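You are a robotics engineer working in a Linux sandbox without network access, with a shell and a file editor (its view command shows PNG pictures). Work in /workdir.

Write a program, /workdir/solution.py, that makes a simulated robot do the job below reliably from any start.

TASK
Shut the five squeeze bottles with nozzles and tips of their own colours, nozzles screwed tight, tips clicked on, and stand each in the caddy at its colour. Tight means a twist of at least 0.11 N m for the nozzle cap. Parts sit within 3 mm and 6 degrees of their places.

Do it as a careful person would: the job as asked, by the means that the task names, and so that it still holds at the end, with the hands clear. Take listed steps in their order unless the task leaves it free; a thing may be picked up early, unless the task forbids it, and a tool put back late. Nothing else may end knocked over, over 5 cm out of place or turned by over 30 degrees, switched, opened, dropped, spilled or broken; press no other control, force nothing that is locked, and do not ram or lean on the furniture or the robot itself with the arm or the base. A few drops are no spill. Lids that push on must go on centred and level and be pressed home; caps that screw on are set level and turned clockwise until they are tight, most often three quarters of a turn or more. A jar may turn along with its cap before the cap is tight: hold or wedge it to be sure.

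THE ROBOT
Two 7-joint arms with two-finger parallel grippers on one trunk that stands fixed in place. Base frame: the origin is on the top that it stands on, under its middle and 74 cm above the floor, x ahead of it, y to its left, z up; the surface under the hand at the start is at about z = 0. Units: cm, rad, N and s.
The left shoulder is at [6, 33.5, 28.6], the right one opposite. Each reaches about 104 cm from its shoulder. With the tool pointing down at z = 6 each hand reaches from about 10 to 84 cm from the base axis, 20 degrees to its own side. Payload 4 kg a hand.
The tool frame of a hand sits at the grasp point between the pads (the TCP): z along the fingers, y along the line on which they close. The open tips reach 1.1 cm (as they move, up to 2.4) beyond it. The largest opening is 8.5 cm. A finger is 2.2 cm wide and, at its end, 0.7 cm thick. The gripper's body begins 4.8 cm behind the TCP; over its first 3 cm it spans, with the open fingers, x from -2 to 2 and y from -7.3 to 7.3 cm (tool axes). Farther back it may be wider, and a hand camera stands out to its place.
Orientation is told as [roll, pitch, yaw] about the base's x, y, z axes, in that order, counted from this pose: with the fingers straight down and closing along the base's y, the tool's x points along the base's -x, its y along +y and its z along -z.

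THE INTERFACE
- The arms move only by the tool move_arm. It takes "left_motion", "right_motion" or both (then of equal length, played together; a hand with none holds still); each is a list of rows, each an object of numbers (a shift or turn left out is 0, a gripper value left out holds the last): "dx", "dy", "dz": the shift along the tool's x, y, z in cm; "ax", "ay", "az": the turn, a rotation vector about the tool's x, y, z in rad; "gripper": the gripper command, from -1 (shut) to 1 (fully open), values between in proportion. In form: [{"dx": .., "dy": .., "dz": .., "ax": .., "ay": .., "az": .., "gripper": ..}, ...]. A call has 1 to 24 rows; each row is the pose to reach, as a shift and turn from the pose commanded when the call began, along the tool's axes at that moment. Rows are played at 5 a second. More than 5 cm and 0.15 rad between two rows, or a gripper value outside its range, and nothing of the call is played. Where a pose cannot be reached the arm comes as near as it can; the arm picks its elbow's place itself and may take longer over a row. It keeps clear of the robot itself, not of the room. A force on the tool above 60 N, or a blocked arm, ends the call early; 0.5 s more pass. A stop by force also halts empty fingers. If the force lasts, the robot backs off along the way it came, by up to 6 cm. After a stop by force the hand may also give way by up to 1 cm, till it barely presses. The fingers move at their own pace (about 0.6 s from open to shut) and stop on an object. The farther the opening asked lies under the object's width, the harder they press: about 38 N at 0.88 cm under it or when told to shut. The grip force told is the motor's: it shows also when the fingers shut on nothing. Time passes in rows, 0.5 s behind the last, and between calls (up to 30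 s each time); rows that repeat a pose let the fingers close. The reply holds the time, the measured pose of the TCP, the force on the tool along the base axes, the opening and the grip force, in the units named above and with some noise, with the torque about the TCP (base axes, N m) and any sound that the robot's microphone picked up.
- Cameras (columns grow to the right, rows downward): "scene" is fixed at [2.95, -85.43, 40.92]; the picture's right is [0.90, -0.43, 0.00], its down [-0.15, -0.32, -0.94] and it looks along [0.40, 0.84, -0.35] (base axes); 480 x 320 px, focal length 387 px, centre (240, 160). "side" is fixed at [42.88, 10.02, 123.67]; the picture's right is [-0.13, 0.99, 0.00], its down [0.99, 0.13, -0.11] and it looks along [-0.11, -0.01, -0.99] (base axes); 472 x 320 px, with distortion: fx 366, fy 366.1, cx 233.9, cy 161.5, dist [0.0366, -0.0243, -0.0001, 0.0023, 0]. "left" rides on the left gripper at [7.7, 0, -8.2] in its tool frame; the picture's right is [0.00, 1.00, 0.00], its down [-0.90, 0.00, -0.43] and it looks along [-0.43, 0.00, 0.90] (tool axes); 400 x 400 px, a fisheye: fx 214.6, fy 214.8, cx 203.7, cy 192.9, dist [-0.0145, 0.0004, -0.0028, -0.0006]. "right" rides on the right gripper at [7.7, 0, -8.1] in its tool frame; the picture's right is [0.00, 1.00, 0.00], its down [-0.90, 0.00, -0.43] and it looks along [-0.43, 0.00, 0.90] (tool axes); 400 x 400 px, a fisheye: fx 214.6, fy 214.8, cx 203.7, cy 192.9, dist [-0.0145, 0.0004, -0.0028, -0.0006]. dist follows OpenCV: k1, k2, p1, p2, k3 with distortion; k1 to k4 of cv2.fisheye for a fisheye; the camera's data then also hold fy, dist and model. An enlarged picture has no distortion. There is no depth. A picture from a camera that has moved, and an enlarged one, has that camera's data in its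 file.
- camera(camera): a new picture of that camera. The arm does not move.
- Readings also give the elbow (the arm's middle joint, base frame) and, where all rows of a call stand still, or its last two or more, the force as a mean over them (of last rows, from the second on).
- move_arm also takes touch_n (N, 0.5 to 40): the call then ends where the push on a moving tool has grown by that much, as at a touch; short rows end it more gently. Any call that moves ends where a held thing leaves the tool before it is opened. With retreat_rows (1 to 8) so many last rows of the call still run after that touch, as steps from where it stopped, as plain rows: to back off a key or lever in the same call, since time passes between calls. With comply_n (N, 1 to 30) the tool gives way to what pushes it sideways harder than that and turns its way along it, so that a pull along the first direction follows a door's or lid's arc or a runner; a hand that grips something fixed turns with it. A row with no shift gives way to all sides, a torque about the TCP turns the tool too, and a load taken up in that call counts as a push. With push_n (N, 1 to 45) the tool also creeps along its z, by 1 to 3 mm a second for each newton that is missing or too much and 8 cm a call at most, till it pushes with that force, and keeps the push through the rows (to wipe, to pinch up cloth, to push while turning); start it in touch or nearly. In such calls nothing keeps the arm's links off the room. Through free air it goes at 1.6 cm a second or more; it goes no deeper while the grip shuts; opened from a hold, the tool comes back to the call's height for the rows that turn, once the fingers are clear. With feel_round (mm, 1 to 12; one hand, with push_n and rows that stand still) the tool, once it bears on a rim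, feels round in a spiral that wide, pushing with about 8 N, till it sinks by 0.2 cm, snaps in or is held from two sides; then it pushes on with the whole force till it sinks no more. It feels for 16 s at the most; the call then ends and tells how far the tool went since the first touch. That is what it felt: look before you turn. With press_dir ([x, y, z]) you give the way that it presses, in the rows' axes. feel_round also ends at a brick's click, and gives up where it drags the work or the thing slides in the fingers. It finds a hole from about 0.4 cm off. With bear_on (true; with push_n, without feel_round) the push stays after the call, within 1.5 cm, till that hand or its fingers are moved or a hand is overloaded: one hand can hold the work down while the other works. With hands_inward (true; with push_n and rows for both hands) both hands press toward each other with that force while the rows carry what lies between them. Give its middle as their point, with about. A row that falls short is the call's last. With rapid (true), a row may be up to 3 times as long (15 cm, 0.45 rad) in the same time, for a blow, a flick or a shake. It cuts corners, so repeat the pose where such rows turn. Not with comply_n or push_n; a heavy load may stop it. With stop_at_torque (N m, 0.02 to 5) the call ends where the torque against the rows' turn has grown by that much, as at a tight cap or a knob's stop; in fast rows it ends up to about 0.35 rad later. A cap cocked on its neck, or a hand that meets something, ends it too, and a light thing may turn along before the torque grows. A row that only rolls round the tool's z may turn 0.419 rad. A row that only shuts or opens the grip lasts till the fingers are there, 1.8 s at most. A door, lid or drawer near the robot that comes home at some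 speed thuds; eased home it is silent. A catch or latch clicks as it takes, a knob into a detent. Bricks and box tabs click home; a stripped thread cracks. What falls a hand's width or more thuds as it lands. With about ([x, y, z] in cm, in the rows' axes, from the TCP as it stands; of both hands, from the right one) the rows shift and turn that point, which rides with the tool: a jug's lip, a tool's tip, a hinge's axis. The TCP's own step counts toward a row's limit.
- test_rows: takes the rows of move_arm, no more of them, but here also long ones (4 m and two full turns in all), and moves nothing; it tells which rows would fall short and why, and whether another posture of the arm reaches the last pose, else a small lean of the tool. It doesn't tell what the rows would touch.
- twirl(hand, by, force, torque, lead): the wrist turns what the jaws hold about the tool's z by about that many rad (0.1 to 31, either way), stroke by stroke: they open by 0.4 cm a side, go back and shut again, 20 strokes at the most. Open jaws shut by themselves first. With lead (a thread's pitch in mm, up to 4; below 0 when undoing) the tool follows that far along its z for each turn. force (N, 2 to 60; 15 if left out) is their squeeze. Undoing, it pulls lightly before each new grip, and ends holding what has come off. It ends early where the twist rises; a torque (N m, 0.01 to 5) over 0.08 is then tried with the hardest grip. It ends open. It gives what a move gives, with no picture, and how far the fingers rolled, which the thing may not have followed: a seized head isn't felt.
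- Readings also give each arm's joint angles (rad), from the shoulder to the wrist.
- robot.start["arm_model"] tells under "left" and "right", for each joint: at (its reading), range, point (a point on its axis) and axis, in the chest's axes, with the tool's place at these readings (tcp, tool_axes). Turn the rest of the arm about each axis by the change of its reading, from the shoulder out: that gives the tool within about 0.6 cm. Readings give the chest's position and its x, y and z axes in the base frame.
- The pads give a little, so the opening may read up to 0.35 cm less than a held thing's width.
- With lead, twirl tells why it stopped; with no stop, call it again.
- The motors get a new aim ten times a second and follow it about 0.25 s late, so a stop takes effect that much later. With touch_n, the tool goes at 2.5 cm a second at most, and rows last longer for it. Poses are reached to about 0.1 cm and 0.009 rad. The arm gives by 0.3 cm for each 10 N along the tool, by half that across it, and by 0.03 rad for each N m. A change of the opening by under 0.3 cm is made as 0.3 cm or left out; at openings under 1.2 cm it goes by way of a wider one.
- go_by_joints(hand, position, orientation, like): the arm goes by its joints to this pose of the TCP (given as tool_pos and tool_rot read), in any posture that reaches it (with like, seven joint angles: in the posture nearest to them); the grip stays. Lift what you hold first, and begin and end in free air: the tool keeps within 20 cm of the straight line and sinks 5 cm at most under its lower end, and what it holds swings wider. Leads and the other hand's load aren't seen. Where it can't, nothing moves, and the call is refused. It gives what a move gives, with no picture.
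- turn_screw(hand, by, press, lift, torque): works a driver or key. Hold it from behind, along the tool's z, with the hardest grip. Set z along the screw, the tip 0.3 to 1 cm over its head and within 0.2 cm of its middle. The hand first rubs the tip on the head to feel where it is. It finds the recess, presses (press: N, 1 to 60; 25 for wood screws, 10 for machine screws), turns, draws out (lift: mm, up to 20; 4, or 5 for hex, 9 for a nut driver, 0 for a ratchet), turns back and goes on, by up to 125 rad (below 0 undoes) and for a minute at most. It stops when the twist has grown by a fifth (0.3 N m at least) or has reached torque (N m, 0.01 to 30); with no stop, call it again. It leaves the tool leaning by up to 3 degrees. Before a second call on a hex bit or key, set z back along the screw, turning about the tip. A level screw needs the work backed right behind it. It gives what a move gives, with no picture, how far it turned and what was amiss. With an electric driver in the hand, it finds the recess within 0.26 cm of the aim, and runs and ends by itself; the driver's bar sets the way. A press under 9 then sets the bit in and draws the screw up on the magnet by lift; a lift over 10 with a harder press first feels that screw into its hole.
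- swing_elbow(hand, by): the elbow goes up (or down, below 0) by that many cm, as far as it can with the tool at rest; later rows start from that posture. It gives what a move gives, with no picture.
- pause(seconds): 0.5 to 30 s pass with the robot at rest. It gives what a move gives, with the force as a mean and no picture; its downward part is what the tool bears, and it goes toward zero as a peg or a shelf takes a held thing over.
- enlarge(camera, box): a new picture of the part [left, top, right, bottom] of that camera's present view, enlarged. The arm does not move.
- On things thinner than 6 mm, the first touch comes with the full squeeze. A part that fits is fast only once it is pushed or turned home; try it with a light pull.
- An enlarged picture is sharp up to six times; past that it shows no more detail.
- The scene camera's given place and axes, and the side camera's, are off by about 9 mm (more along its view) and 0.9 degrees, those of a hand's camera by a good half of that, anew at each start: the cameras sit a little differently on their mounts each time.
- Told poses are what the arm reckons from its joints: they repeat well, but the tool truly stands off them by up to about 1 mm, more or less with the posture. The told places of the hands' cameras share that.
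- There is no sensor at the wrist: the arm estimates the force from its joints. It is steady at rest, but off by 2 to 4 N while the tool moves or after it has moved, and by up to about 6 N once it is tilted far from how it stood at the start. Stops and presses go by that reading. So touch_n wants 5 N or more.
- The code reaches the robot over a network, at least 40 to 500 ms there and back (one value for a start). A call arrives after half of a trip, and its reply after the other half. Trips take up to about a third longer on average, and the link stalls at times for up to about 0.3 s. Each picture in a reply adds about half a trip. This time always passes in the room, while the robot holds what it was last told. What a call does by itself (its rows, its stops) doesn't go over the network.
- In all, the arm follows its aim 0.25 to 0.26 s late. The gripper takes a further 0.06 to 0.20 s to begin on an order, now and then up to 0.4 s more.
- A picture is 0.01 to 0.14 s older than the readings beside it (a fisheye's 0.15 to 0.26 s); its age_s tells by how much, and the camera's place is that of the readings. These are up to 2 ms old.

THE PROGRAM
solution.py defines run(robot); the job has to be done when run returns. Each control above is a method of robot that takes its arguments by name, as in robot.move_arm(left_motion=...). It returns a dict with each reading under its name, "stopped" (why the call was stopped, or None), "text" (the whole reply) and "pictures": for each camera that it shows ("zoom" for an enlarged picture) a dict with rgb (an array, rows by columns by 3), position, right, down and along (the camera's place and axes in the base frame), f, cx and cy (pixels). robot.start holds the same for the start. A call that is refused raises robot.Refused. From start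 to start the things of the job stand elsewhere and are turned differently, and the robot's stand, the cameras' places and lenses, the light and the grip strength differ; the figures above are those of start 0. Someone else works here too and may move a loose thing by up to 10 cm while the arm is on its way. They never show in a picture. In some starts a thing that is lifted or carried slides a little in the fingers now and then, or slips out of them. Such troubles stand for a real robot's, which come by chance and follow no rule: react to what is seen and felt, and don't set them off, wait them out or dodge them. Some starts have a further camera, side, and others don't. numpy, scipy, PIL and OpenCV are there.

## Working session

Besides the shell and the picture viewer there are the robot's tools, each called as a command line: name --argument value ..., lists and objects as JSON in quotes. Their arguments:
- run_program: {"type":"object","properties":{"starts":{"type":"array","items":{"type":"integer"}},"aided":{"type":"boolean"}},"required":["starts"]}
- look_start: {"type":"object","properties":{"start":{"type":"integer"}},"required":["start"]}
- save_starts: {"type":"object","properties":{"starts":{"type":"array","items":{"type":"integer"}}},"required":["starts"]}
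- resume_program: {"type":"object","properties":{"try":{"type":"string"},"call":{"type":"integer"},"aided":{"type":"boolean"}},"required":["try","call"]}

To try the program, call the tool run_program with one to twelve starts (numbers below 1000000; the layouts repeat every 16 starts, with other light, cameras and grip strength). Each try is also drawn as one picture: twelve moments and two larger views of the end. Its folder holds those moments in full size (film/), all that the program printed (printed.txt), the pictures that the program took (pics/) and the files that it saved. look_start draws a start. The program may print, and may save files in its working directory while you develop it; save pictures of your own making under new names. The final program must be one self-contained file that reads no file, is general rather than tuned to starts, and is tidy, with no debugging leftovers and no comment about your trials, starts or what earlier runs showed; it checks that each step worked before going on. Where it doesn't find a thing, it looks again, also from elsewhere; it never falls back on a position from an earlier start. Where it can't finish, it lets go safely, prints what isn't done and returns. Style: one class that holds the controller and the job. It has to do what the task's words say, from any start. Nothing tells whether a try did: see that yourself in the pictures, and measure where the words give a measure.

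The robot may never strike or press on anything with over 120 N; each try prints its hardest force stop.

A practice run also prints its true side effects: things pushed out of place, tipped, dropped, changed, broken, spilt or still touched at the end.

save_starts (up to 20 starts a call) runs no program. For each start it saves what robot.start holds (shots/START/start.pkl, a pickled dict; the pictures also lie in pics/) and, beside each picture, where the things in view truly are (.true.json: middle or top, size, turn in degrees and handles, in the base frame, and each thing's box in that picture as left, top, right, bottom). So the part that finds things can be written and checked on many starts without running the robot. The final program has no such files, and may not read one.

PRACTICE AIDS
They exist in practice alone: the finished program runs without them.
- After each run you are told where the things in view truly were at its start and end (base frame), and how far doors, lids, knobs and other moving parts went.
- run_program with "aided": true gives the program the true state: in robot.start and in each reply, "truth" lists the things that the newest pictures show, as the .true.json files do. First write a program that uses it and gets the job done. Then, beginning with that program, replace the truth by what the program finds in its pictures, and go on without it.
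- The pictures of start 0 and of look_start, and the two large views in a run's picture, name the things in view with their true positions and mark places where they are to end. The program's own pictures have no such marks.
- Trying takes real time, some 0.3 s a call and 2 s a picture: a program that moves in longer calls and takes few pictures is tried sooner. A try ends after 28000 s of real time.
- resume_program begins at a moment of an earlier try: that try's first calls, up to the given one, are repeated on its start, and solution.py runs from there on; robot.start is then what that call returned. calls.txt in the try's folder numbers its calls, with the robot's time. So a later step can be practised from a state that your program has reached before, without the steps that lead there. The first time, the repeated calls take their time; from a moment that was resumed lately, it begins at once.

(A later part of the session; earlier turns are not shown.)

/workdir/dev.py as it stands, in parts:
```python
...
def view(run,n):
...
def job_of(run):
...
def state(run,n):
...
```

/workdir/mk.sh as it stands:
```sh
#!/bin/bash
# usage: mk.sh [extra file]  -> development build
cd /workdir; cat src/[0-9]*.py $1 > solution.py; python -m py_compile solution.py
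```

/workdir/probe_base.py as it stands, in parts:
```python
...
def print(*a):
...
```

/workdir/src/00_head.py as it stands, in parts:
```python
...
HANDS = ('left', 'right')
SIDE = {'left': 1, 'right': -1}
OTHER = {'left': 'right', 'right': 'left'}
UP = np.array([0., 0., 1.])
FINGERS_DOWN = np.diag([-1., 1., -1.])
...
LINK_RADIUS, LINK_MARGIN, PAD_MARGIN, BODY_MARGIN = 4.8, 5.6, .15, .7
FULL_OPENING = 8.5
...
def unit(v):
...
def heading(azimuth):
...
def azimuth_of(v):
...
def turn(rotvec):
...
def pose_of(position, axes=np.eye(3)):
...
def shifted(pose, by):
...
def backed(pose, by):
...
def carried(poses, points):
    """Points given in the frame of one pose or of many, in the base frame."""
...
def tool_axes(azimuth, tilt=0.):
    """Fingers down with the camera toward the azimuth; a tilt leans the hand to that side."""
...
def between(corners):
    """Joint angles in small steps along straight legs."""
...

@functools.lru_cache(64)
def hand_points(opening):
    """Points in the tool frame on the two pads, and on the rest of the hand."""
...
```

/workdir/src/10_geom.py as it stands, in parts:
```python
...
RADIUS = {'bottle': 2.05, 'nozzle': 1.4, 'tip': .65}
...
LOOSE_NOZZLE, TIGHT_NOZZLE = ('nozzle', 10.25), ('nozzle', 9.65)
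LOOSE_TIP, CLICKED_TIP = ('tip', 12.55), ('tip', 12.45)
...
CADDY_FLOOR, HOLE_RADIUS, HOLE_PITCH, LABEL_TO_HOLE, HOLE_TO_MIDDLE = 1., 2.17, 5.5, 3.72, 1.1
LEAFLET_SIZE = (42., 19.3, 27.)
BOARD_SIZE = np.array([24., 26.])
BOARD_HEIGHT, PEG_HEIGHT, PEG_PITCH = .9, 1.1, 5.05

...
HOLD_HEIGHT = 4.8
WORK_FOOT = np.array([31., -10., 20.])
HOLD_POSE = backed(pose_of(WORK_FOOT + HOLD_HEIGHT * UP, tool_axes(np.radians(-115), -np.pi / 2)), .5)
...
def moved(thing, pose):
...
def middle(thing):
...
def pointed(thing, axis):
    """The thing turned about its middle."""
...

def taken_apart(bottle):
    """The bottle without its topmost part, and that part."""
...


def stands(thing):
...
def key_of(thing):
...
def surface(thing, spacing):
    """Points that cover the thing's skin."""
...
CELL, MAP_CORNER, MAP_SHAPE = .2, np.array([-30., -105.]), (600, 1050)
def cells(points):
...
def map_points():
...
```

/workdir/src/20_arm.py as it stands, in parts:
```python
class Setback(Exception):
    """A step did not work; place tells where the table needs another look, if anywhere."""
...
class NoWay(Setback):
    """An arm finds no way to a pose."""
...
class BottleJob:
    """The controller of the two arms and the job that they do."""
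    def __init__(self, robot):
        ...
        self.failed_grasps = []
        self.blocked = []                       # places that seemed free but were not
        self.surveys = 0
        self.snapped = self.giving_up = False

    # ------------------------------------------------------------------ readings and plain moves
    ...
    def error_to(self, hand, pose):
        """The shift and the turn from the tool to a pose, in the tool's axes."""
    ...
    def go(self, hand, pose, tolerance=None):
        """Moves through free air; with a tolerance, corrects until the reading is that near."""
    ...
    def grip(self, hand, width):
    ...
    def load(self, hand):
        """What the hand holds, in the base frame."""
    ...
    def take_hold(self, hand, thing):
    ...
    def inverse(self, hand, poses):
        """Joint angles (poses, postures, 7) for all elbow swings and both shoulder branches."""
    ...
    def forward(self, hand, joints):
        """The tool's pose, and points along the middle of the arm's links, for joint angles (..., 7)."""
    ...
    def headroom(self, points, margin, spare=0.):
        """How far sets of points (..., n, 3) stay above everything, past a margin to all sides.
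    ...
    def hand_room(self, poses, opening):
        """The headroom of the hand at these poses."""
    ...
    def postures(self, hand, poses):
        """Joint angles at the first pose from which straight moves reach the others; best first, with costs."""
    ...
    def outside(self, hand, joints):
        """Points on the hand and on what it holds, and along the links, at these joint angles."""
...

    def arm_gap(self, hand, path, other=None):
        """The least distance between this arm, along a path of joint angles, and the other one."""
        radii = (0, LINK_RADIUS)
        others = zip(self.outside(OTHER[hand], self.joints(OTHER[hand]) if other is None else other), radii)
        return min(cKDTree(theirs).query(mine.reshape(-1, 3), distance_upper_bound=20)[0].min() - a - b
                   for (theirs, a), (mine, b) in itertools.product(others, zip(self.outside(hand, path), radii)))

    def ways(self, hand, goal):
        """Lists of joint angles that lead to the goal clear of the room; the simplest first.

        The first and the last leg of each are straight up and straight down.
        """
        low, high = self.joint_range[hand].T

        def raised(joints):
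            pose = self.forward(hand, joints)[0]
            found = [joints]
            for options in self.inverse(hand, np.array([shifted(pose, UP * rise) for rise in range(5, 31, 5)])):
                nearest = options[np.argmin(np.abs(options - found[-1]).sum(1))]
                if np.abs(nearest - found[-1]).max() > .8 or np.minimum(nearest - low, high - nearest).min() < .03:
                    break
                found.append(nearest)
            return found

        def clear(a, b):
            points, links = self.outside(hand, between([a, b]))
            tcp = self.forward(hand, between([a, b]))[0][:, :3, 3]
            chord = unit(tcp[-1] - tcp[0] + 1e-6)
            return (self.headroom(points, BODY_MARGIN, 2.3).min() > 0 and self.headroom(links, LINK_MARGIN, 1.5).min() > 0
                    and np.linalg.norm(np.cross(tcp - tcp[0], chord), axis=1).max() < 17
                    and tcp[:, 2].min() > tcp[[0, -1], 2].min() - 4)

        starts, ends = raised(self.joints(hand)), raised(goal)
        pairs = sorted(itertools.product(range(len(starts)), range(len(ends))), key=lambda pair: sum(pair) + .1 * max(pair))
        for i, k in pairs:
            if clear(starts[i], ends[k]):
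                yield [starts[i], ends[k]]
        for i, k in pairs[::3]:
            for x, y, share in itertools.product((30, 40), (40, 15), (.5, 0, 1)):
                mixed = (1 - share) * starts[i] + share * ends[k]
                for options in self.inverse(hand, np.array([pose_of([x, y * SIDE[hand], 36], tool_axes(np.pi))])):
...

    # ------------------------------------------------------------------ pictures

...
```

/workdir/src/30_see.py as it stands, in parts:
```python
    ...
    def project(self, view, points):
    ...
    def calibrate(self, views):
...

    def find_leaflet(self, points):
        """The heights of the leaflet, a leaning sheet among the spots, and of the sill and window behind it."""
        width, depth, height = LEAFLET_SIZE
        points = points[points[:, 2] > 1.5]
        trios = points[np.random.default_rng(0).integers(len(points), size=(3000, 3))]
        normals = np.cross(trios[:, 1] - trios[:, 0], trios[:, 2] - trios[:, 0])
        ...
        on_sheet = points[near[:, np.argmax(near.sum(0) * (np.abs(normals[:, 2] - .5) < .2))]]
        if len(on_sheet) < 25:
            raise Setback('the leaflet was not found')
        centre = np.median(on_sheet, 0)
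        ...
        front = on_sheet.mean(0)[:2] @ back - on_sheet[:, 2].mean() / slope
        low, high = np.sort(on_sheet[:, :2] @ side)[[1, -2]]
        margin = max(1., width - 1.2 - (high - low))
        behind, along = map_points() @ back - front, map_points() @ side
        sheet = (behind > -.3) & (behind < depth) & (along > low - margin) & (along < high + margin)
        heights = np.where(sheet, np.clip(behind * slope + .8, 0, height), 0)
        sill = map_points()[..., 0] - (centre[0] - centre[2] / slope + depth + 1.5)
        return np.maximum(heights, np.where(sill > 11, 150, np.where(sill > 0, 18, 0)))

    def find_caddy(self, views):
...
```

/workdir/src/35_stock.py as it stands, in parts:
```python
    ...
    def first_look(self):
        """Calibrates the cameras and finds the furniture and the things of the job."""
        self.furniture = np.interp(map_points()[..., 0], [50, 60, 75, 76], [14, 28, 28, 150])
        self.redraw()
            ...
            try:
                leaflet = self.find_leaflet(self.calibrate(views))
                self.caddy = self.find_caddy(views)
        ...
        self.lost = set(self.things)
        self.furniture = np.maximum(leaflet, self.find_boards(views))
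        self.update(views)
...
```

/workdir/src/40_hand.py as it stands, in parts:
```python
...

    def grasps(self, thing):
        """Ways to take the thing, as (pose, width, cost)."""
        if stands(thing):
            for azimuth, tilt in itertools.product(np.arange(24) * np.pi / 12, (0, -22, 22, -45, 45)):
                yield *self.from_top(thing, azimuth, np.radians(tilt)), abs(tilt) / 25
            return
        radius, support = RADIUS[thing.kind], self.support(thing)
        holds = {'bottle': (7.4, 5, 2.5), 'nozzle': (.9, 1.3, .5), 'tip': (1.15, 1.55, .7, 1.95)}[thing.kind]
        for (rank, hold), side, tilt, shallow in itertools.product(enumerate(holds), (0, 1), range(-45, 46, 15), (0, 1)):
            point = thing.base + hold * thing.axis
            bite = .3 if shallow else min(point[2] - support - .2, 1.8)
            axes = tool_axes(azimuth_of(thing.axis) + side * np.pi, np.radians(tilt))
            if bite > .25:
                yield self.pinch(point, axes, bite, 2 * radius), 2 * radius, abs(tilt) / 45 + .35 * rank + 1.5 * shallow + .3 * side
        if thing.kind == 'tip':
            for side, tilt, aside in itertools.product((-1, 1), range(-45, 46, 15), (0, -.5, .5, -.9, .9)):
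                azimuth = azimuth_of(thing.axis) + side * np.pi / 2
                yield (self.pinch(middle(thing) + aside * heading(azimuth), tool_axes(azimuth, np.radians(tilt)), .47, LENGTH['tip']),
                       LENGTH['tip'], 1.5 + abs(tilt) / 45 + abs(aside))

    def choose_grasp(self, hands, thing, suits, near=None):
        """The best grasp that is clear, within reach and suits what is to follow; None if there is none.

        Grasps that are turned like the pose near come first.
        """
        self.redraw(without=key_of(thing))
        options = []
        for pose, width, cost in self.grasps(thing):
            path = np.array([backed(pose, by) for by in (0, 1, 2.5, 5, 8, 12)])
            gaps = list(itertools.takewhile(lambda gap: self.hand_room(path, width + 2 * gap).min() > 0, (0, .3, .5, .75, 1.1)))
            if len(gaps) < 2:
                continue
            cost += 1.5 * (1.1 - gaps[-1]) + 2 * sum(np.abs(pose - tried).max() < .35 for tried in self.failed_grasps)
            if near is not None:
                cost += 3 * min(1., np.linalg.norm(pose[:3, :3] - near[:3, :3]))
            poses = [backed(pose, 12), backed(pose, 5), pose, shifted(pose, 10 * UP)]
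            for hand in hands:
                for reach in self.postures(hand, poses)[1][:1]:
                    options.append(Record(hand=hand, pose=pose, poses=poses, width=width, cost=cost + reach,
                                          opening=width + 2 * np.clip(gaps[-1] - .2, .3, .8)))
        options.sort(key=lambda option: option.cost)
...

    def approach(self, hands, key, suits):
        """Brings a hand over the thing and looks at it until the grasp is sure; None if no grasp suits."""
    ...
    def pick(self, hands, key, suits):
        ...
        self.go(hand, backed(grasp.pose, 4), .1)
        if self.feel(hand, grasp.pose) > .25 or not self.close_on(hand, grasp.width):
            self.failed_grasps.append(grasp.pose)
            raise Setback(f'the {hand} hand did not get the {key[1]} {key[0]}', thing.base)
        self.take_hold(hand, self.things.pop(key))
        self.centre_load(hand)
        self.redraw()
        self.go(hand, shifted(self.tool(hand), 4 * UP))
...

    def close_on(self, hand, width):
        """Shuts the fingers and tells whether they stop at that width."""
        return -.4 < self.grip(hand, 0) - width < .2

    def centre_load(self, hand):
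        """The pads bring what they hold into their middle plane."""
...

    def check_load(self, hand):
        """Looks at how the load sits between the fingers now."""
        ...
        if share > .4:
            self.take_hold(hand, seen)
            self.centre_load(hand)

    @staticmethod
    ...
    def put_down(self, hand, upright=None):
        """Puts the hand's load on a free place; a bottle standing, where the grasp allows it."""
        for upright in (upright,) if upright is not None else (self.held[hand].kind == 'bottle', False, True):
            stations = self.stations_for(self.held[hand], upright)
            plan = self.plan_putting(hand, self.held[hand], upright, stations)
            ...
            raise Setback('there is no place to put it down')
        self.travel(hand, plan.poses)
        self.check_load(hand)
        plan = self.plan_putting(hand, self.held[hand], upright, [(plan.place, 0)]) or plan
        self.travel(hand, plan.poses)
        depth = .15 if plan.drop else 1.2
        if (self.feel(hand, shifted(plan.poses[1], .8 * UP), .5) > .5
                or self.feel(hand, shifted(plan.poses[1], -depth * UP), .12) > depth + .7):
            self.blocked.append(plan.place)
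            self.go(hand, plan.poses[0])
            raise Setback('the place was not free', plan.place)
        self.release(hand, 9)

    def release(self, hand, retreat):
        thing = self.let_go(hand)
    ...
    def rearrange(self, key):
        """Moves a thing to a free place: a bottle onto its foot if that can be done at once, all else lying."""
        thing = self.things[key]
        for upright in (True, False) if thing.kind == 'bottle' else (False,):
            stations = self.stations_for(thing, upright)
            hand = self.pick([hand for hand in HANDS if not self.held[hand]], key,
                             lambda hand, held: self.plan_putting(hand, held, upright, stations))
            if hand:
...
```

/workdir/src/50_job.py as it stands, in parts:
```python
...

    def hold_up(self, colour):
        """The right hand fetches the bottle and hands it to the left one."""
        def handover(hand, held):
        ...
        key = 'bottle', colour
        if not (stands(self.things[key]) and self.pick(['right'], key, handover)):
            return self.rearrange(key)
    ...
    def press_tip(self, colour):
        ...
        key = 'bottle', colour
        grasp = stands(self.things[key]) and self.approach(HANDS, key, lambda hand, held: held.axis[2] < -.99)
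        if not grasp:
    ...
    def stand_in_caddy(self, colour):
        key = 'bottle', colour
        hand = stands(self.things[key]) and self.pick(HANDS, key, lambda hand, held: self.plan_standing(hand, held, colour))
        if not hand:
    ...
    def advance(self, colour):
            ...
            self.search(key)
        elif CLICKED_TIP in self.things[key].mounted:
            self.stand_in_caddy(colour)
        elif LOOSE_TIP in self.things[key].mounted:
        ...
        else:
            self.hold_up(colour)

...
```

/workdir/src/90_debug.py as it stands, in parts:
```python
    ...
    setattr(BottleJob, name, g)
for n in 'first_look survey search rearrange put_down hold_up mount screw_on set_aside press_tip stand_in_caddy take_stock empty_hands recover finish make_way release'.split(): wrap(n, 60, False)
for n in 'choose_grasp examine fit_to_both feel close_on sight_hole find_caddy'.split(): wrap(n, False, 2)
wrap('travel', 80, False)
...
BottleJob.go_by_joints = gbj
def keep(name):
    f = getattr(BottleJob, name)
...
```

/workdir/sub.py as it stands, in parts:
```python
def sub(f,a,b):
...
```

```bash
cd /workdir; cat sub.py; cp -r src src_029; cat > e1.py <<'E'
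from sub import sub
s=open('src/20_arm.py').read()
a=s.index("    def arm_gap(self"); b=s.index("    # ------------------------------------------------------------------ pictures")
new='''    def arm_gap(self, hand, path, other=None):
        """The least distance, up to 9, between this arm along a path of joint angles and the other arm."""
        radii = (0, LINK_RADIUS)
        others = zip(self.outside(OTHER[hand], self.joints(OTHER[hand]) if other is None else other), radii)
        return min(9, *(cKDTree(theirs).query(mine.reshape(-1, 3), distance_upper_bound=9 + a + b)[0].min() - a - b
                        for (theirs, a), (mine, b) in itertools.product(others, zip(self.outside(hand, path), radii))))

    def raised(self, hand, joints, gap):
        """Joint angles step by step straight up from these, as far as the arm goes and keeps the gap to the other one."""
        low, high = self.joint_range[hand].T
        pose, found = self.forward(hand, joints)[0], [joints]
        for options in self.inverse(hand, np.array([shifted(pose, UP * rise) for rise in range(5, 31, 5)])):
            nearest = options[np.argmin(np.abs(options - found[-1]).sum(1))]
            if (np.abs(nearest - found[-1]).max() > .8 or np.minimum(nearest - low, high - nearest).min() < .03
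                    or self.arm_gap(hand, nearest) < gap):
                break
            found.append(nearest)
        return found

    def way(self, hand, goal, gap):
        """Corners in joint space that lead to the goal, clear of the room and by the gap of the other arm.

        The first corner lies straight over the tool, and the last one over the goal.  Gives None if no way is found.
        """
        held, (low, high) = self.held[hand], self.joint_range[hand].T
        loose = held and held.mounted and held.mounted[-1] in (LOOSE_NOZZLE, LOOSE_TIP) and stands(self.load(hand))

        def clear(a, b, spare):
            path = between([a, b])
            points, links = self.outside(hand, path)
            return (self.headroom(points, BODY_MARGIN, spare).min() > 0 and self.headroom(links, LINK_MARGIN, .65 * spare).min() > 0
                    and not (loose and (self.forward(hand, path)[0][:, 2, :3] @ held.axis).min() < .8)
                    and (gap == -np.inf or self.arm_gap(hand, path) > gap))

        for spare in (2.3, .7):
            ahead, behind = ([[joints] for joints in self.raised(hand, end, gap) if clear(joints, joints, spare)]
                             for end in (self.joints(hand), goal))
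            for i, k in sorted(np.ndindex(len(ahead), len(behind)), key=lambda pair: sum(pair) + .1 * max(pair)):
                if clear(ahead[i][0], behind[k][0], spare):
                    return ahead[i] + behind[k]
            for scatter in np.linspace(.2, 1, 300 if ahead and behind else 0):
                first, last = (tree[self.random.integers(len(tree))] for tree in (ahead, behind))
                via = first[-1] + self.random.random() * (last[0] - first[-1]) + self.random.normal(0, scatter, 7)
                via = np.clip(via, np.maximum(low + .1, [-4, -4, -4, .4, -4, .3, -4]), high - .1)
                reached, leads_on = clear(first[-1], via, spare), clear(via, last[0], spare)
                if reached and leads_on:
                    return first + [via] + last
                ahead += [first + [via]] * reached
                behind += [[via] + last] * leads_on
        return None

    def go_by_joints(self, hand, joints, splits=4):
        """Goes along a straight leg in joint space; in halves where it is long or refused."""
        start, pose = self.joints(hand), self.forward(hand, joints)[0]
        with warnings.catch_warnings():
            warnings.simplefilter('ignore')
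            angles = Rotation.from_matrix(pose[:3, :3] @ FINGERS_DOWN).as_euler('xyz')
        if np.abs(joints - start)[:6].max() < 1.3 or splits < 3:
            try:
                stopped = self.call('go_by_joints', hand=hand, position=pose[:3, 3].tolist(),
                                    orientation=angles.tolist(), like=joints.tolist())['stopped']
            except NoWay:
                if not splits:
                    raise
            else:
                if stopped:
                    raise Setback(f'the {hand} arm was stopped: {stopped}', self.tool(hand)[:3, 3])
                return
        for corner in ((start + joints) / 2, joints):
            self.go_by_joints(hand, corner, splits - 1)

    def follow_way(self, hand, goal):
        """Takes the arm to just over the goal, past the other arm; tells whether that worked."""
        start_gap, goal_gap = (self.arm_gap(hand, joints) for joints in (self.joints(hand), goal))
        way = goal_gap > 1 and self.way(hand, goal, min(3, start_gap - .3, goal_gap - .3))
        if not way:
            return False
        if np.abs(way[0] - self.joints(hand)).max() > .01:
            self.go(hand, self.forward(hand, way[0])[0])
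        try:
            for corner in way[1:]:
                self.go_by_joints(hand, corner)
        except NoWay:
            return False
        return True

    def travel(self, hand, poses, together=False):
        """Takes the arm to the first pose, in a posture that also reaches the others.

        The other arm makes way where it has to, unless both are to work together.
        """
        options = self.inverse(hand, np.array(poses))
        for goal in self.postures(hand, poses)[0][:4]:
            shift, twist = self.error_to(hand, poses[0])
            near = np.hypot(*shift[:2]) < 2.5 and np.linalg.norm(twist) < .3 and np.abs(goal - self.joints(hand)).max() < .8
            if not together:
                work = options[:, np.argmin(np.abs(options[0] - goal).sum(1))]
                way = [] if near else self.way(hand, goal, -np.inf)
                if way is None:
                    continue
                path = np.r_[between([self.joints(hand), *way, goal]), work]
                if self.arm_gap(hand, path) < 5 and not self.make_way(OTHER[hand], path) and self.arm_gap(hand, work) < 3:
                    continue
            if near or self.follow_way(hand, goal):
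                return self.go(hand, poses[0])
        raise NoWay(f'the {hand} arm finds no way')

    def make_way(self, hand, path=None):
        """Parks the arm on its own side, clear of a path that the other arm is to take; tells whether that worked.

        The hand turns only about the vertical.
        """
        tool, options = self.tool(hand), []
        for x, y, z, spin in itertools.product((22, 34, 44), (32, 48, 64), (32, 44), np.arange(8) * np.pi / 4):
            place = pose_of([x, y * SIDE[hand], z], turn(spin * UP) @ tool[:3, :3])
            joints, costs = self.postures(hand, [place])
            if len(joints) and self.hand_room(place, FULL_OPENING) > 8:
                options.append((costs[0] + np.linalg.norm(place[:3, 3] - tool[:3, 3]) / 40, joints[0], place))
        options.sort(key=lambda option: option[0])
        clear = (option for gap in (7, 4) for option in options if path is None or self.arm_gap(OTHER[hand], path, option[1]) > gap)
        for _, joints, place in itertools.islice(clear, 4):
            if self.follow_way(hand, joints):
                self.go(hand, place)
                return True
        return False

'''
open('src/20_arm.py','w').write(s[:a]+new+s[b:])
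sub('20',"        self.surveys = 0\n","        self.surveys = 0\n        self.random = np.random.default_rng(0)\n")

# the wall and the sill
sub('30','''    def find_leaflet(self, points):
        """The heights of the leaflet, a leaning sheet among the spots, and of the sill and window behind it."""''',
'''    def find_leaflet(self, points):
        """The heights of the leaflet, a leaning sheet among the spots, and the x of its lower edge."""''')
sub('30','''        heights = np.where(sheet, np.clip(behind * slope + .8, 0, height), 0)
        sill = map_points()[..., 0] - (centre[0] - centre[2] / slope + depth + 1.5)
        return np.maximum(heights, np.where(sill > 11, 150, np.where(sill > 0, 18, 0)))
''','''        return np.where(sheet, np.clip(behind * slope + .8, 0, height), 0), centre[0] - centre[2] / slope

    def find_wall(self, views, nearest):
        """The heights of the sill and the window, from the dark line at which the table ends a little beyond that x."""
        places = nearest + np.arange(0, 8, .1)
        lines = np.array([[(x, y, 0) for y in range(-60, 60)] for x in places])
        steps = [np.log(self.brightness(view, lines + [.3, 0, 0]) / self.brightness(view, lines - [.3, 0, 0])) for view in views]
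        beyond = map_points()[..., 0] - places[np.argmin(np.nan_to_num(np.clip(steps, -.5, .5)).sum((0, 2)))]
        return np.select([beyond > 1, beyond > -SILL_DEPTH], [150, SILL_HEIGHT], 0)
''')
sub('30',"np.random.default_rng(0).integers(len(points)","self.random.integers(len(points)")
sub('10',"LEAFLET_SIZE = (42., 19.3, 27.)\n","LEAFLET_SIZE = (42., 19.3, 27.)\nSILL_DEPTH, SILL_HEIGHT = 6., 14.5\n")
sub('35',"[50, 60, 75, 76]","[50, 60, 70, 71]")
sub('35',"                leaflet = self.find_leaflet(self.calibrate(views))","                leaflet, leaflet_foot = self.find_leaflet(self.calibrate(views))")
sub('35',"np.maximum(leaflet, self.find_boards(views))","np.max([leaflet, self.find_wall(views, leaflet_foot + LEAFLET_SIZE[1]), self.find_boards(views)], 0)")

# grasps
s=open('src/40_hand.py').read()
a=s.index("    def grasps(self"); b=s.index("    def approach(self")
new='''    def grasps(self, thing):
        """Ways to take the thing, as (pose, width, cost).

        A part in a tight corner can also be taken askew, which serves to move it elsewhere.
        """
        if stands(thing):
            for azimuth, tilt in itertools.product(np.arange(24) * np.pi / 12, (0, -22, 22, -45, 45)):
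                yield *self.from_top(thing, azimuth, np.radians(tilt)), abs(tilt) / 25
            return
        radius, support, azimuth = RADIUS[thing.kind], self.support(thing), azimuth_of(thing.axis)
        holds = {'bottle': (HOLD_HEIGHT, 7, 2.5), 'nozzle': (.9, 1.3, .5), 'tip': (1.15, 1.55, .7, 1.95)}[thing.kind]
        slope = np.arcsin(thing.axis[2]) if thing.kind == 'bottle' else 0
        for (rank, hold), side, tilt, shallow in itertools.product(enumerate(holds), (0, 1), range(-45, 46, 15), (0, 1)):
            point = thing.base + hold * thing.axis
            bite = .3 if shallow else min(point[2] - support - .2, 1.8)
            axes = tool_axes(azimuth + side * np.pi, np.radians(tilt) - (-1) ** side * slope)
            if bite > .25:
                yield self.pinch(point, axes, bite, 2 * radius), 2 * radius, abs(tilt) / 45 + .35 * rank + 1.5 * shallow + .3 * side
        if thing.kind == 'bottle':
            return
        point, skin = thing.base + .9 * thing.axis, surface(thing, .2)
        for skew, tilt, aside in itertools.product(np.arange(16) * np.pi / 8, range(-45, 46, 15), (0, -.6, .6)):
            if abs(np.sin(skew)) > .1:
                pose = self.pinch(point + aside * heading(azimuth + skew), tool_axes(azimuth + skew, np.radians(tilt)),
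                                  point[2] - support - .2, 2 * radius)
                x, y, _ = carried(np.linalg.inv(pose), skin).T
                low, high = y[np.abs(x) < 1.4].min(), y[np.abs(x) < 1.4].max()
                yield (shifted(pose, (low + high) / 2 * pose[:3, 1]), high - low,
                       2 + abs(tilt) / 45 + abs(aside) + (high - low - 2 * radius) / 2 + abs(np.sin(2 * skew)))

    def choose_grasp(self, hands, thing, suits, near=None):
        """The best grasp that is clear, within reach and suits what is to follow; None if there is none.

        Grasps that are turned like the pose near come first.
        """
        def first_cost(grasp):
            pose, _, cost = grasp
            return (cost + 2 * sum(np.abs(pose - tried).max() < .35 for tried in self.failed_grasps)
                    + (0 if near is None else 3 * min(1., np.linalg.norm(pose[:3, :3] - near[:3, :3]))))

        self.redraw(without=key_of(thing))
        best, verdicts = None, {}
        for grasp in sorted(self.grasps(thing), key=first_cost):
            (pose, width, _), cost = grasp, first_cost(grasp)
            if best and cost > best.cost:
                break
            path = np.array([backed(pose, by) for by in (0, 1, 2.5, 5, 8, 12)])
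            gaps = list(itertools.takewhile(lambda gap: self.hand_room(path, round(width, 1) + 2 * gap).min() > 0, (0, .3, .5, .75, 1.1)))
            if len(gaps) < 2:
                continue
            poses, held = [backed(pose, 12), backed(pose, 5), pose, shifted(pose, 10 * UP)], moved(thing, np.linalg.inv(pose))
            for hand in hands:
                total = cost + 1.5 * (1.1 - gaps[-1]) + min(self.postures(hand, poses)[1], default=np.inf)
                manner = hand, *np.round(np.r_[held.axis, held.base], 1)
                if total < (best.cost if best else np.inf):
                    if manner not in verdicts:
                        verdicts[manner] = suits(hand, held)
                    if verdicts[manner]:
                        best = Record(hand=hand, pose=pose, poses=poses, width=width, cost=total,
                                      opening=width + 2 * np.clip(gaps[-1] - .2, .3, .8))
        self.redraw()
        return best

'''
open('src/40_hand.py','w').write(s[:a]+new+s[b:])
sub('00',"@functools.lru_cache(64)","@functools.lru_cache(256)")
sub('40',"not self.close_on(hand, grasp.width):","not self.close_on(hand, min(grasp.width, 2 * RADIUS[thing.kind]), grasp.width):")
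sub('40','''    def close_on(self, hand, width):
        """Shuts the fingers and tells whether they stop at that width."""
        return -.4 < self.grip(hand, 0) - width < .2''','''    def close_on(self, hand, *widths):
        """Shuts the fingers and tells whether they stop at that width, or between those widths."""
        return min(widths) - .4 < self.grip(hand, 0) < max(widths) + .2''')
sub('40','''        """Puts the hand's load on a free place; a bottle standing, where the grasp allows it."""
        for upright in (upright,) if upright is not None else (self.held[hand].kind == 'bottle', False, True):
''','''        """Puts the hand's load on a free place; a bottle that is taken from above stands."""
        stays_up = self.held[hand].kind == 'bottle' and self.held[hand].axis[2] < -.6
        for upright in (upright,) if upright is not None else (stays_up, not stays_up):
''')
sub('40','''        self.travel(hand, plan.poses)
        self.check_load(hand)
        plan = self.plan_putting(hand, self.held[hand], upright, [(plan.place, 0)]) or plan
        self.travel(hand, plan.poses)
''','''        self.blocked.append(plan.place)
        self.travel(hand, plan.poses)
        self.check_load(hand)
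        plan = self.plan_putting(hand, self.held[hand], upright, [(plan.place, 0)]) or plan
        self.travel(hand, plan.poses)
''')
sub('40','''            self.blocked.append(plan.place)
            self.go(hand, plan.poses[0])
            raise Setback('the place was not free', plan.place)
''','''            self.go(hand, plan.poses[0])
            raise Setback('the place was not free', plan.place)
        self.blocked.pop()
''')
sub('20',"# places that seemed free but were not","# places where putting a thing down has failed")
sub('40','''a bottle onto its foot if that can be done at once, all else lying."""
        thing = self.things[key]
        for upright in (True, False) if thing.kind == 'bottle' else (False,):''','''a standing bottle onto its foot, all else lying."""
        thing = self.things[key]
        for upright in (True, False) if thing.kind == 'bottle' and stands(thing) else (False,):''')

# lying bottles go straight into the left hand
sub('50','''    def hold_up(self, colour):
        """The right hand fetches the bottle and hands it to the left one."""''','''    def hold_up_lying(self, colour):
        """The left hand picks the bottle up by its waist and holds it upright."""
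        def by_waist(hand, held):
            bottle = moved(held, HOLD_POSE)
            return bottle.axis[2] > .995 and np.linalg.norm(bottle.base - WORK_FOOT) < .5

        key = 'bottle', colour
        if not self.pick(['left'], key, by_waist):
            return self.rearrange(key)
        self.travel('left', [HOLD_POSE])
        self.at_work = True
        self.check_load('left')

    def hold_up_standing(self, colour):
        """The right hand fetches the bottle and hands it to the left one."""''')
sub('50',"        if not (stands(self.things[key]) and self.pick(['right'], key, handover)):","        if not self.pick(['right'], key, handover):")
sub('50',"        grasp = stands(self.things[key]) and self.approach(HANDS, key, lambda hand, held: held.axis[2] < -.99)","        grasp = self.approach(HANDS, key, lambda hand, held: held.axis[2] < -.99)")
sub('50',"        hand = stands(self.things[key]) and self.pick(HANDS, key, lambda hand, held: self.plan_standing(hand, held, colour))","        hand = self.pick(HANDS, key, lambda hand, held: held.axis[2] < -.6 and self.plan_standing(hand, held, colour))")
sub('50','''        elif CLICKED_TIP in self.things[key].mounted:
''','''        elif not stands(self.things[key]):
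            self.hold_up_lying(colour)
        elif CLICKED_TIP in self.things[key].mounted:
''')
sub('50',"            self.hold_up(colour)","            self.hold_up_standing(colour)")
sub('90',"put_down hold_up mount","put_down hold_up_lying hold_up_standing mount")
s=open('src/90_debug.py').read()
a=s.index("_gbj ="); b=s.index("def keep(name)")
s=s[:a]+'''_way = BottleJob.way
def way(self, hand, goal, gap):
    t = time.process_time(); r = _way(self, hand, goal, gap)
    if not r or len(r) > 2: log(f'#{STATE.calls} way {hand} gap {gap:.1f} corners {r and len(r)} cpu {time.process_time() - t:.0f}', self.joints(hand), goal, self.joints(OTHER[hand]))
    return r
BottleJob.way = way
'''+s[b:]
s=s.replace("'choose_grasp examine","'make_way choose_grasp examine").replace(" finish make_way release"," finish release")
open('src/90_debug.py','w').write(s)
E
python e1.py && ./mk.sh && grep -n "stands(" src/50_job.py
```

```text
def sub(f,a,b):
    f='/workdir/src/'+f
    import glob
    f,=glob.glob(f+'*')
    s=open(f).read(); assert s.count(a)==1,(f,a,s.count(a)); open(f,'w').write(s.replace(a,b))
330:        elif not stands(self.things[key]):
407:            return np.linalg.norm(bottle.base - WORK_FOOT) + 40 * (not stands(bottle))
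```

```bash
cd /workdir; cat >> dev.py <<'E'
class Kinematic:
    """A robot that only moves."""
    class Refused(Exception): pass
    def __init__(s,j): s.j=j; s.calls=0; s.mingap=9
    def put(s,hand,q):
        j=s.j; r=dict(j.reading); P=j.forward(hand,q)[0]
        r[f'{hand}_joint angles']=list(q); r[f'{hand}_tool_pos']=list(P[:3,3])
        with warnings.catch_warnings():
            warnings.simplefilter('ignore'); r[f'{hand}_tool_rot']=list(Rotation.from_matrix(P[:3,:3]@FINGERS_DOWN).as_euler('xyz'))
        r['stopped']=None; j.reading=r; s.calls+=1
        s.mingap=min(s.mingap,j.arm_gap(hand,q)); return r
    def go_by_joints(s,hand,position,orientation,like):
        s.mingap=min(s.mingap,s.j.arm_gap(hand,between([s.j.joints(hand),np.array(like)])))
        return s.put(hand,np.array(like))
    def move_arm(s,**k):
        j=s.j; hand='left' if 'left_motion' in k else 'right'; P0=j.tool(hand); r=j.reading
        for row in k[f'{hand}_motion']:
            if 'gripper' in row: r=dict(j.reading); r[f'{hand}_gripper_width']=(row['gripper']+1)*4.25; r['stopped']=None; j.reading=r; continue
            P=P0@pose_of([row.get(a,0) for a in ('dx','dy','dz')],turn([row.get(a,0) for a in ('ax','ay','az')]))
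            o=j.inverse(hand,P[None])[0]; r=s.put(hand,o[np.argmin(np.abs(o-j.joints(hand)).sum(1))])
        return r
def fresh(run,n=None):
    import os
    ns=sorted(int(f[5:-4]) for f in os.listdir(f'/workdir/runs/{run}/views') if f.startswith('state'))
    j=state(run,ns[0] if n is None else max(k for k in ns if k<=n))
    V=[view(run,k) for k in range(1,15)]
    X=MAP_CORNER[0]+CELL*np.arange(MAP_SHAPE[0]); old=X[np.argmax(j.furniture[:,20]>10)]
    if j.furniture[:,20].max()>100 and 18 in j.furniture[:,20]:
        j.furniture=np.maximum(np.where(X[:,None]<old-.1,j.furniture,0),j.find_wall(V,old-1.5))
    j.redraw(); j.robot=Kinematic(j); j.random=np.random.default_rng(0)
    for h in HANDS:
        if j.held[h]: j.reading=dict(j.reading); j.reading[f'{h}_gripper_width']=j.grip_width[h]
    return j
E
cat > t37.py <<'E'
from dev import *
for s in (0,2,3,4,6,9,11,12):
    j=fresh(f'029_start{s}'); X=MAP_CORNER[0]+CELL*np.arange(MAP_SHAPE[0])
    print(s,'sill',X[np.argmax(j.furniture[:,20]>10)].round(1),end=': ')
    for key,t in list(j.things.items()):
        if key in j.lost: print('lost',key,end=' '); continue
        t0=time.process_time()
        if t.kind=='bottle':
            if stands(t): continue
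            def ok(hand,held):
                b=moved(held,HOLD_POSE); return b.axis[2]>.995 and np.linalg.norm(b.base-WORK_FOOT)<.5
            g=j.choose_grasp(['left'],t,ok); print('[lying',key[1],t.base.round(),g and round(g.cost,1),end='] ')
        else:
            g=j.choose_grasp(['right'],t,lambda h,held: held.axis[2]<=.15 and abs(held.axis[1])<=.3)
        if not g:
            st=j.stations_for(t,False)
            g=j.choose_grasp(HANDS,t,lambda h,held: j.plan_putting(h,held,False,st))
            print('\n   ',key,t.base,t.axis,g and (g.hand,g.pose[:3,0],g.pose[:3,2],round(g.width,2),round(g.cost,2)),'cpu %.1f'%(time.process_time()-t0))
    print()
E
export OMP_NUM_THREADS=1 OPENBLAS_NUM_THREADS=1; python t37.py | sed -E 's/np.float64//g; s/array//g; s/ +/ /g'
```

```text
0 sill 68.6: [lying yellow [24. 60. 2.] 1.5] 
 ('tip', 'pink') [42.89 -6.31 0.65] [-0.94 -0.33 0. ] ('right', ([-0.32, 0.91, 0.26]), ([-0.09, 0.24, -0.97]), (1.9), (3.17)) cpu 0.4

 ('tip', 'teal') [ 55.69 -15.12 0.65] [ 0.79 -0.61 0. ] ('right', ([-0.53, -0.68, -0.5 ]), ([ 0.31, 0.4 , -0.87]), (1.9), (4.21)) cpu 0.5

2 sill 68.6: 
 ('nozzle', 'pink') [ 53.59 -15.68 1.4 ] [-0.72 -0.7 0. ] None cpu 0.4

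 ('tip', 'pink') [26.96 10.63 0.65] [0.86 0.51 0. ] ('right', ([-0.83, -0.49, -0.26]), ([ 0.22, 0.13, -0.97]), 1.3, (1.11)) cpu 0.5

3 sill 63.8: [lying yellow [28. 66. 2.] 0.8] 
 ('nozzle', 'yellow') [ 30.81 -33.27 1.4 ] [-0.83 0.56 0. ] ('left', ([-0.8 , 0.54, -0.26]), ([ 0.21, -0.15, -0.97]), 2.8, (0.81)) cpu 0.9

 ('tip', 'yellow') [44.55 0.14 1.9 ] [-0. -0. -1.] ('left', ([0.61, 0.35, 0.71]), ([ 0.61, 0.35, -0.71]), 1.3, (3.06)) cpu 0.6

 ('tip', 'teal') [26.15 3.04 0.65] [1. 0.01 0. ] ('left', ([ 0.01, -0.87, -0.5 ]), ([-0.01, 0.5 , -0.87]), (1.9), (5.35)) cpu 0.6

 ('tip', 'purple') [26.29 5.32 0.65] [-0.95 -0.31 0. ] ('right', ([-1. , 0.08, 0. ]), ([ 0., -0., -1.]), (1.82), (3.81)) cpu 0.6

4 sill 68.6: [lying teal [21. 10. 5.] None] 
 ('bottle', 'teal') [20.74 10.04 4.91] [ 0.22 0.91 -0.36] ('right', ([ 0.22, 0.91, -0.36]), ([-0.08, -0.35, -0.93]), 4.1, (0.68)) cpu 0.3
[lying purple [24. 42. 2.] None] 
 ('bottle', 'purple') [23.81 41.86 2.05] [-0.99 0.12 0. ] None cpu 0.3

 ('tip', 'yellow') [ 12.83 -17.76 0.65] [-0.16 0.99 0. ] ('left', ([-0.16, 0.99, 0. ]), ([ 0., -0., -1.]), 1.3, (0.34)) cpu 0.6

 ('tip', 'teal') [ 13.23 -43.6 0.65] [0.35 0.94 0. ] ('right', ([0.25, 0.66, 0.71]), ([ 0.25, 0.66, -0.71]), 1.3, (2.19)) cpu 0.7

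6 sill 68.6: 
 ('nozzle', 'teal') [ 24.2 -16.02 2.3 ] [-0.93 -0.38 0. ] ('left', ([-0.93, -0.38, 0. ]), ([ 0., 0., -1.]), 2.8, (0.29)) cpu 0.6

 ('tip', 'pink') [ 19.46 -14.59 0.65] [0.2 0.98 0. ] ('left', ([-0.98, 0.2 , 0. ]), ([ 0., -0., -1.]), (1.9), (3.19)) cpu 0.5

9 sill 63.6: 
 ('tip', 'orange') [58.71 -8.09 0.65] [ 0.03 -1. 0. ] None cpu 0.8

11 sill 68.6: [lying yellow [29. 56. 2.] 1.0] [lying teal [23. 33. 2.] None] 
 ('bottle', 'teal') [22.86 33.19 2.05] [-1. -0.03 0. ] ('left', ([-0.71, -0.02, 0.71]), ([-0.71, -0.02, -0.71]), 4.1, (1.25)) cpu 0.3
[lying purple [21. 41. 2.] None] 
 ('bottle', 'purple') [20.66 41.26 2.05] [-1. -0.03 0. ] ('left', ([-0.87, -0.03, 0.5 ]), ([-0.5 , -0.02, -0.87]), 4.1, (3.11)) cpu 0.3

 ('tip', 'orange') [13.31 -0.49 0.65] [ 0.28 -0.96 0. ] ('left', ([ 0.27, -0.93, -0.26]), ([-0.07, 0.25, -0.97]), 1.3, (0.97)) cpu 0.5

12 sill 68.6: [lying yellow [25. 56. 2.] 1.2] 
 ('nozzle', 'teal') [ 37.23 -36.91 1.93] [-0.65 -0.62 -0.44] ('right', ([ 0.7 , 0.67, -0.26]), ([-0.19, -0.18, -0.97]), 2.8, (2.63)) cpu 0.6

 ('tip', 'orange') [ 28.44 -25.18 1.55] [1. 0.06 0. ] ('left', ([ 0.06, -1. , 0. ]), ([-0., 0., -1.]), (1.9), (2.85)) cpu 0.4
```

```bash
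cd /workdir; cat > t38.py <<'E'
from dev import *
j=fresh('029_start9'); t=j.things['tip','orange']; j.redraw(without=key_of(t))
Y=MAP_CORNER[1]+CELL*np.arange(MAP_SHAPE[1])
for x in (48,52,56,60,63): print(x,Y[np.argmax(j.heights[cells(np.array([x,0]))[0],400:]>2)+400].round(1),end='; ')
out=[]
for pose,w,c in j.grasps(t):
    path=np.array([backed(pose,b) for b in (0,1,2.5,5,8,12)])
    pads,body=hand_points(round(w,1)+.6)
    out.append((min(j.headroom(carried(path,pads),PAD_MARGIN).min(),j.headroom(carried(path,body),BODY_MARGIN).min()),j.headroom(carried(path,pads),PAD_MARGIN).min(),pose[:3,0],pose[:3,2],w,len(j.postures('right',[backed(pose, 12), backed(pose, 5), pose, shifted(pose, 10 * UP)])[1])))
out.sort(key=lambda o:-o[0])
for o in out[:8]: print(o)
ims=[]
for s in (2,9,4,6):
    run=f'029_start{s}'; j=fresh(run); V=[view(run,k) for k in range(1,15)]
    for v in (V[0],V[7]):
        im=v.rgb.copy(); H=j.furniture; m=(H>1.1)&(H<26)&(map_points()[...,0]<62)&(map_points()[...,0]>43)
        e=m&~cv2.erode(np.uint8(m),np.ones((3,3),np.uint8)).astype(bool)
        P=np.c_[map_points()[e],H[e]-.8]
        for p in j.project(v,P).astype(int): cv2.circle(im,tuple(p),1,(255,0,0),-1)
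        ims.append(cv2.resize(im,(420,420),interpolation=cv2.INTER_AREA))
save('v/a.png',mosaic(ims,4))
E
python t38.py | sed -E 's/np.float64//g; s/array//g; s/ +/ /g'
```

```text
48 -4.8; 52 -5.0; 56 -5.0; 60 -5.0; 63 -5.0; ((0.0904145128828091), (0.0904145128828091), ([-0.59, -0.63, -0.5 ]), ([ 0.34, 0.36, -0.87]), (2.1100748258159356), 20)
((0.08299831049490791), (0.08299831049490791), ([0.49, 0.51, 0.71]), ([ 0.49, 0.51, -0.71]), (2.1100748258159356), 20)
((0.08299831049490791), (0.08299831049490791), ([0.49, 0.51, 0.71]), ([ 0.49, 0.51, -0.71]), (2.1100748258159356), 20)
((0.08299831049490791), (0.08299831049490791), ([0.49, 0.51, 0.71]), ([ 0.49, 0.51, -0.71]), (2.1100748258159356), 20)
((0.08299831049490747), (0.08299831049490747), ([-0.49, -0.51, -0.71]), ([ 0.49, 0.51, -0.71]), (2.1100748258159356), 22)
((0.08299831049490747), (0.08299831049490747), ([-0.49, -0.51, -0.71]), ([ 0.49, 0.51, -0.71]), (2.1100748258159356), 22)
((0.08299831049490747), (0.08299831049490747), ([-0.49, -0.51, -0.71]), ([ 0.49, 0.51, -0.71]), (2.1100748258159356), 22)
((-6.89714535251829), (0.07592724268304263), ([0.25, 0.66, 0.71]), ([ 0.25, 0.66, -0.71]), (1.8171637183724698), 18)
```

View /workdir/v/a.png

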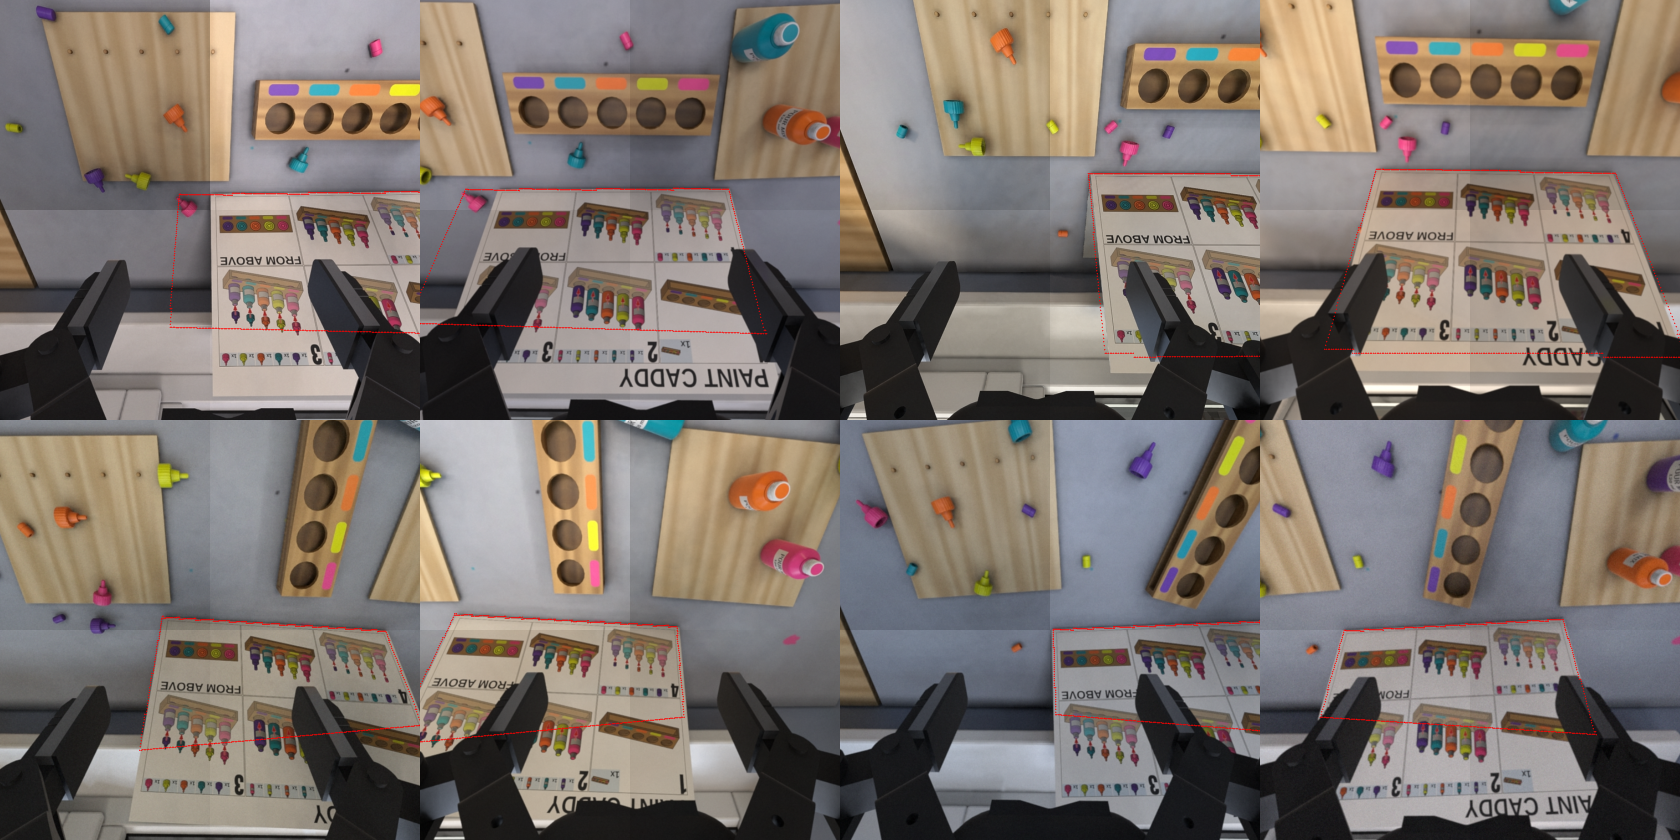

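```bash
cd /workdir; cat > e2.py <<'E'
from sub import sub
sub('30','''    def find_leaflet(self, points):
        """The heights of the leaflet, a leaning sheet among the spots, and the x of its lower edge."""''',
'''    def find_leaflet(self, views, points):
        """The heights of the leaflet, a light and leaning sheet among the spots, and the x of its lower edge."""''')
sub('30','''        low, high = np.sort(on_sheet[:, :2] @ side)[[1, -2]]
        margin = max(1., width - 1.2 - (high - low))
        behind, along = map_points() @ back - front, map_points() @ side
        sheet = (behind > -.3) & (behind < depth) & (along > low - margin) & (along < high + margin)
''','''        low, high = np.percentile(on_sheet[:, :2] @ side, [5, 95])
        middles = np.arange(high - width / 2 - 1, low + width / 2 + 1, .1)
        rises = np.linspace(1, 20, 39)[:, None]
        spine = np.c_[(front + rises / slope) * back, rises]
        steps = [np.log(np.divide(*[self.brightness(view, spine + np.outer(middles + end * (width / 2 + off), [*side, 0])[:, None])
                                    for off in (-.4, .4)])) for view in views for end in (-1, 1)]
        behind = map_points() @ back - front
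        along = map_points() @ side - middles[np.argmax(np.nan_to_num(np.clip(steps, -.3, .3)).sum((0, 2)))]
        sheet = (behind > -.3) & (behind < depth) & (np.abs(along) < width / 2 + .3)
''')
sub('30',"        if len(on_sheet) < 25:\n","        if len(on_sheet) < 25:\n") 
sub('35',"self.find_leaflet(self.calibrate(views))","self.find_leaflet(views, self.calibrate(views))")
s=open('src/40_hand.py').read()
a=s.index("    def centre_load(self"); b=s.index("    def check_load(self")
open('src/40_hand.py','w').write(s[:a]+s[b:])
sub('10',"def taken_apart(bottle):",'''def between_pads(held):
    """A thing in the tool frame as the shut pads settle it: in their middle, and flat against them."""
    flat = pointed(held, unit(held.axis * ([1, 0, 1] if abs(held.axis[1]) < .8 else [0, 1, 0])))
    return moved(flat, pose_of([0, -middle(held)[1], 0]))


def taken_apart(bottle):''')
sub('40','''        self.take_hold(hand, self.things.pop(key))
        self.centre_load(hand)
''','''        self.take_hold(hand, self.things.pop(key))
        self.held[hand] = between_pads(self.held[hand])
''')
sub('40','''            self.take_hold(hand, seen)
            self.centre_load(hand)
''','''            self.take_hold(hand, seen)
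            self.held[hand] = between_pads(self.held[hand])
''')
sub('40',"lambda hand, held: self.plan_putting(hand, held, upright, stations))","lambda hand, held: self.plan_putting(hand, between_pads(held), upright, stations))")
E
python e2.py; cat > t39.py <<'E'
from dev import *
import os,re
done=set(); ims=[]
for run in sorted(os.listdir('runs'),reverse=True):
    m=re.match(r'0(2\d|19)_start(\d+)$',run)
    if not m or m[2] in done or not os.path.exists(f'runs/{run}/views/14.pkl'): continue
    done.add(m[2])
    j=job_of(run); V=[view(run,n) for n in range(1,15)]
    H,foot=j.find_leaflet(V,j.calibrate(V)); W=j.find_wall(V,foot+LEAFLET_SIZE[1])
    pickle.dump(np.maximum(H,W),open(f'runs/{run}/room.pkl','wb'))
    X=MAP_CORNER[0]+CELL*np.arange(MAP_SHAPE[0])
    print(m[2],'sill %.1f'%X[np.argmax(W[:,20]>10)],end='; ',flush=True)
    for v in (V[0],V[7]):
        im=v.rgb.copy(); k=(H>1.1)&(H<24)&(map_points()[...,0]<foot+14)
        e=k&~cv2.erode(np.uint8(k),np.ones((3,3),np.uint8)).astype(bool)
        for p in j.project(v,np.c_[map_points()[e],H[e]-.8]).astype(int): cv2.circle(im,tuple(p),2,(255,0,0),-1)
        ims.append(cv2.resize(im[300:],(210,135),interpolation=cv2.INTER_AREA))
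save('v/a.png',mosaic(ims,6))
E
export OMP_NUM_THREADS=1 OPENBLAS_NUM_THREADS=1; python t39.py
```

```text
9 sill 63.4; 6 sill 68.6; 4 sill 68.6; 3 sill 63.6; 2 sill 68.6; 12 sill 68.6; 11 sill 68.6; 0 sill 68.6; 8 sill 68.4; 7 sill 68.6; 5 sill 63.4; 13 sill 68.8; 10 sill 68.6; 1 sill 68.6; 
```

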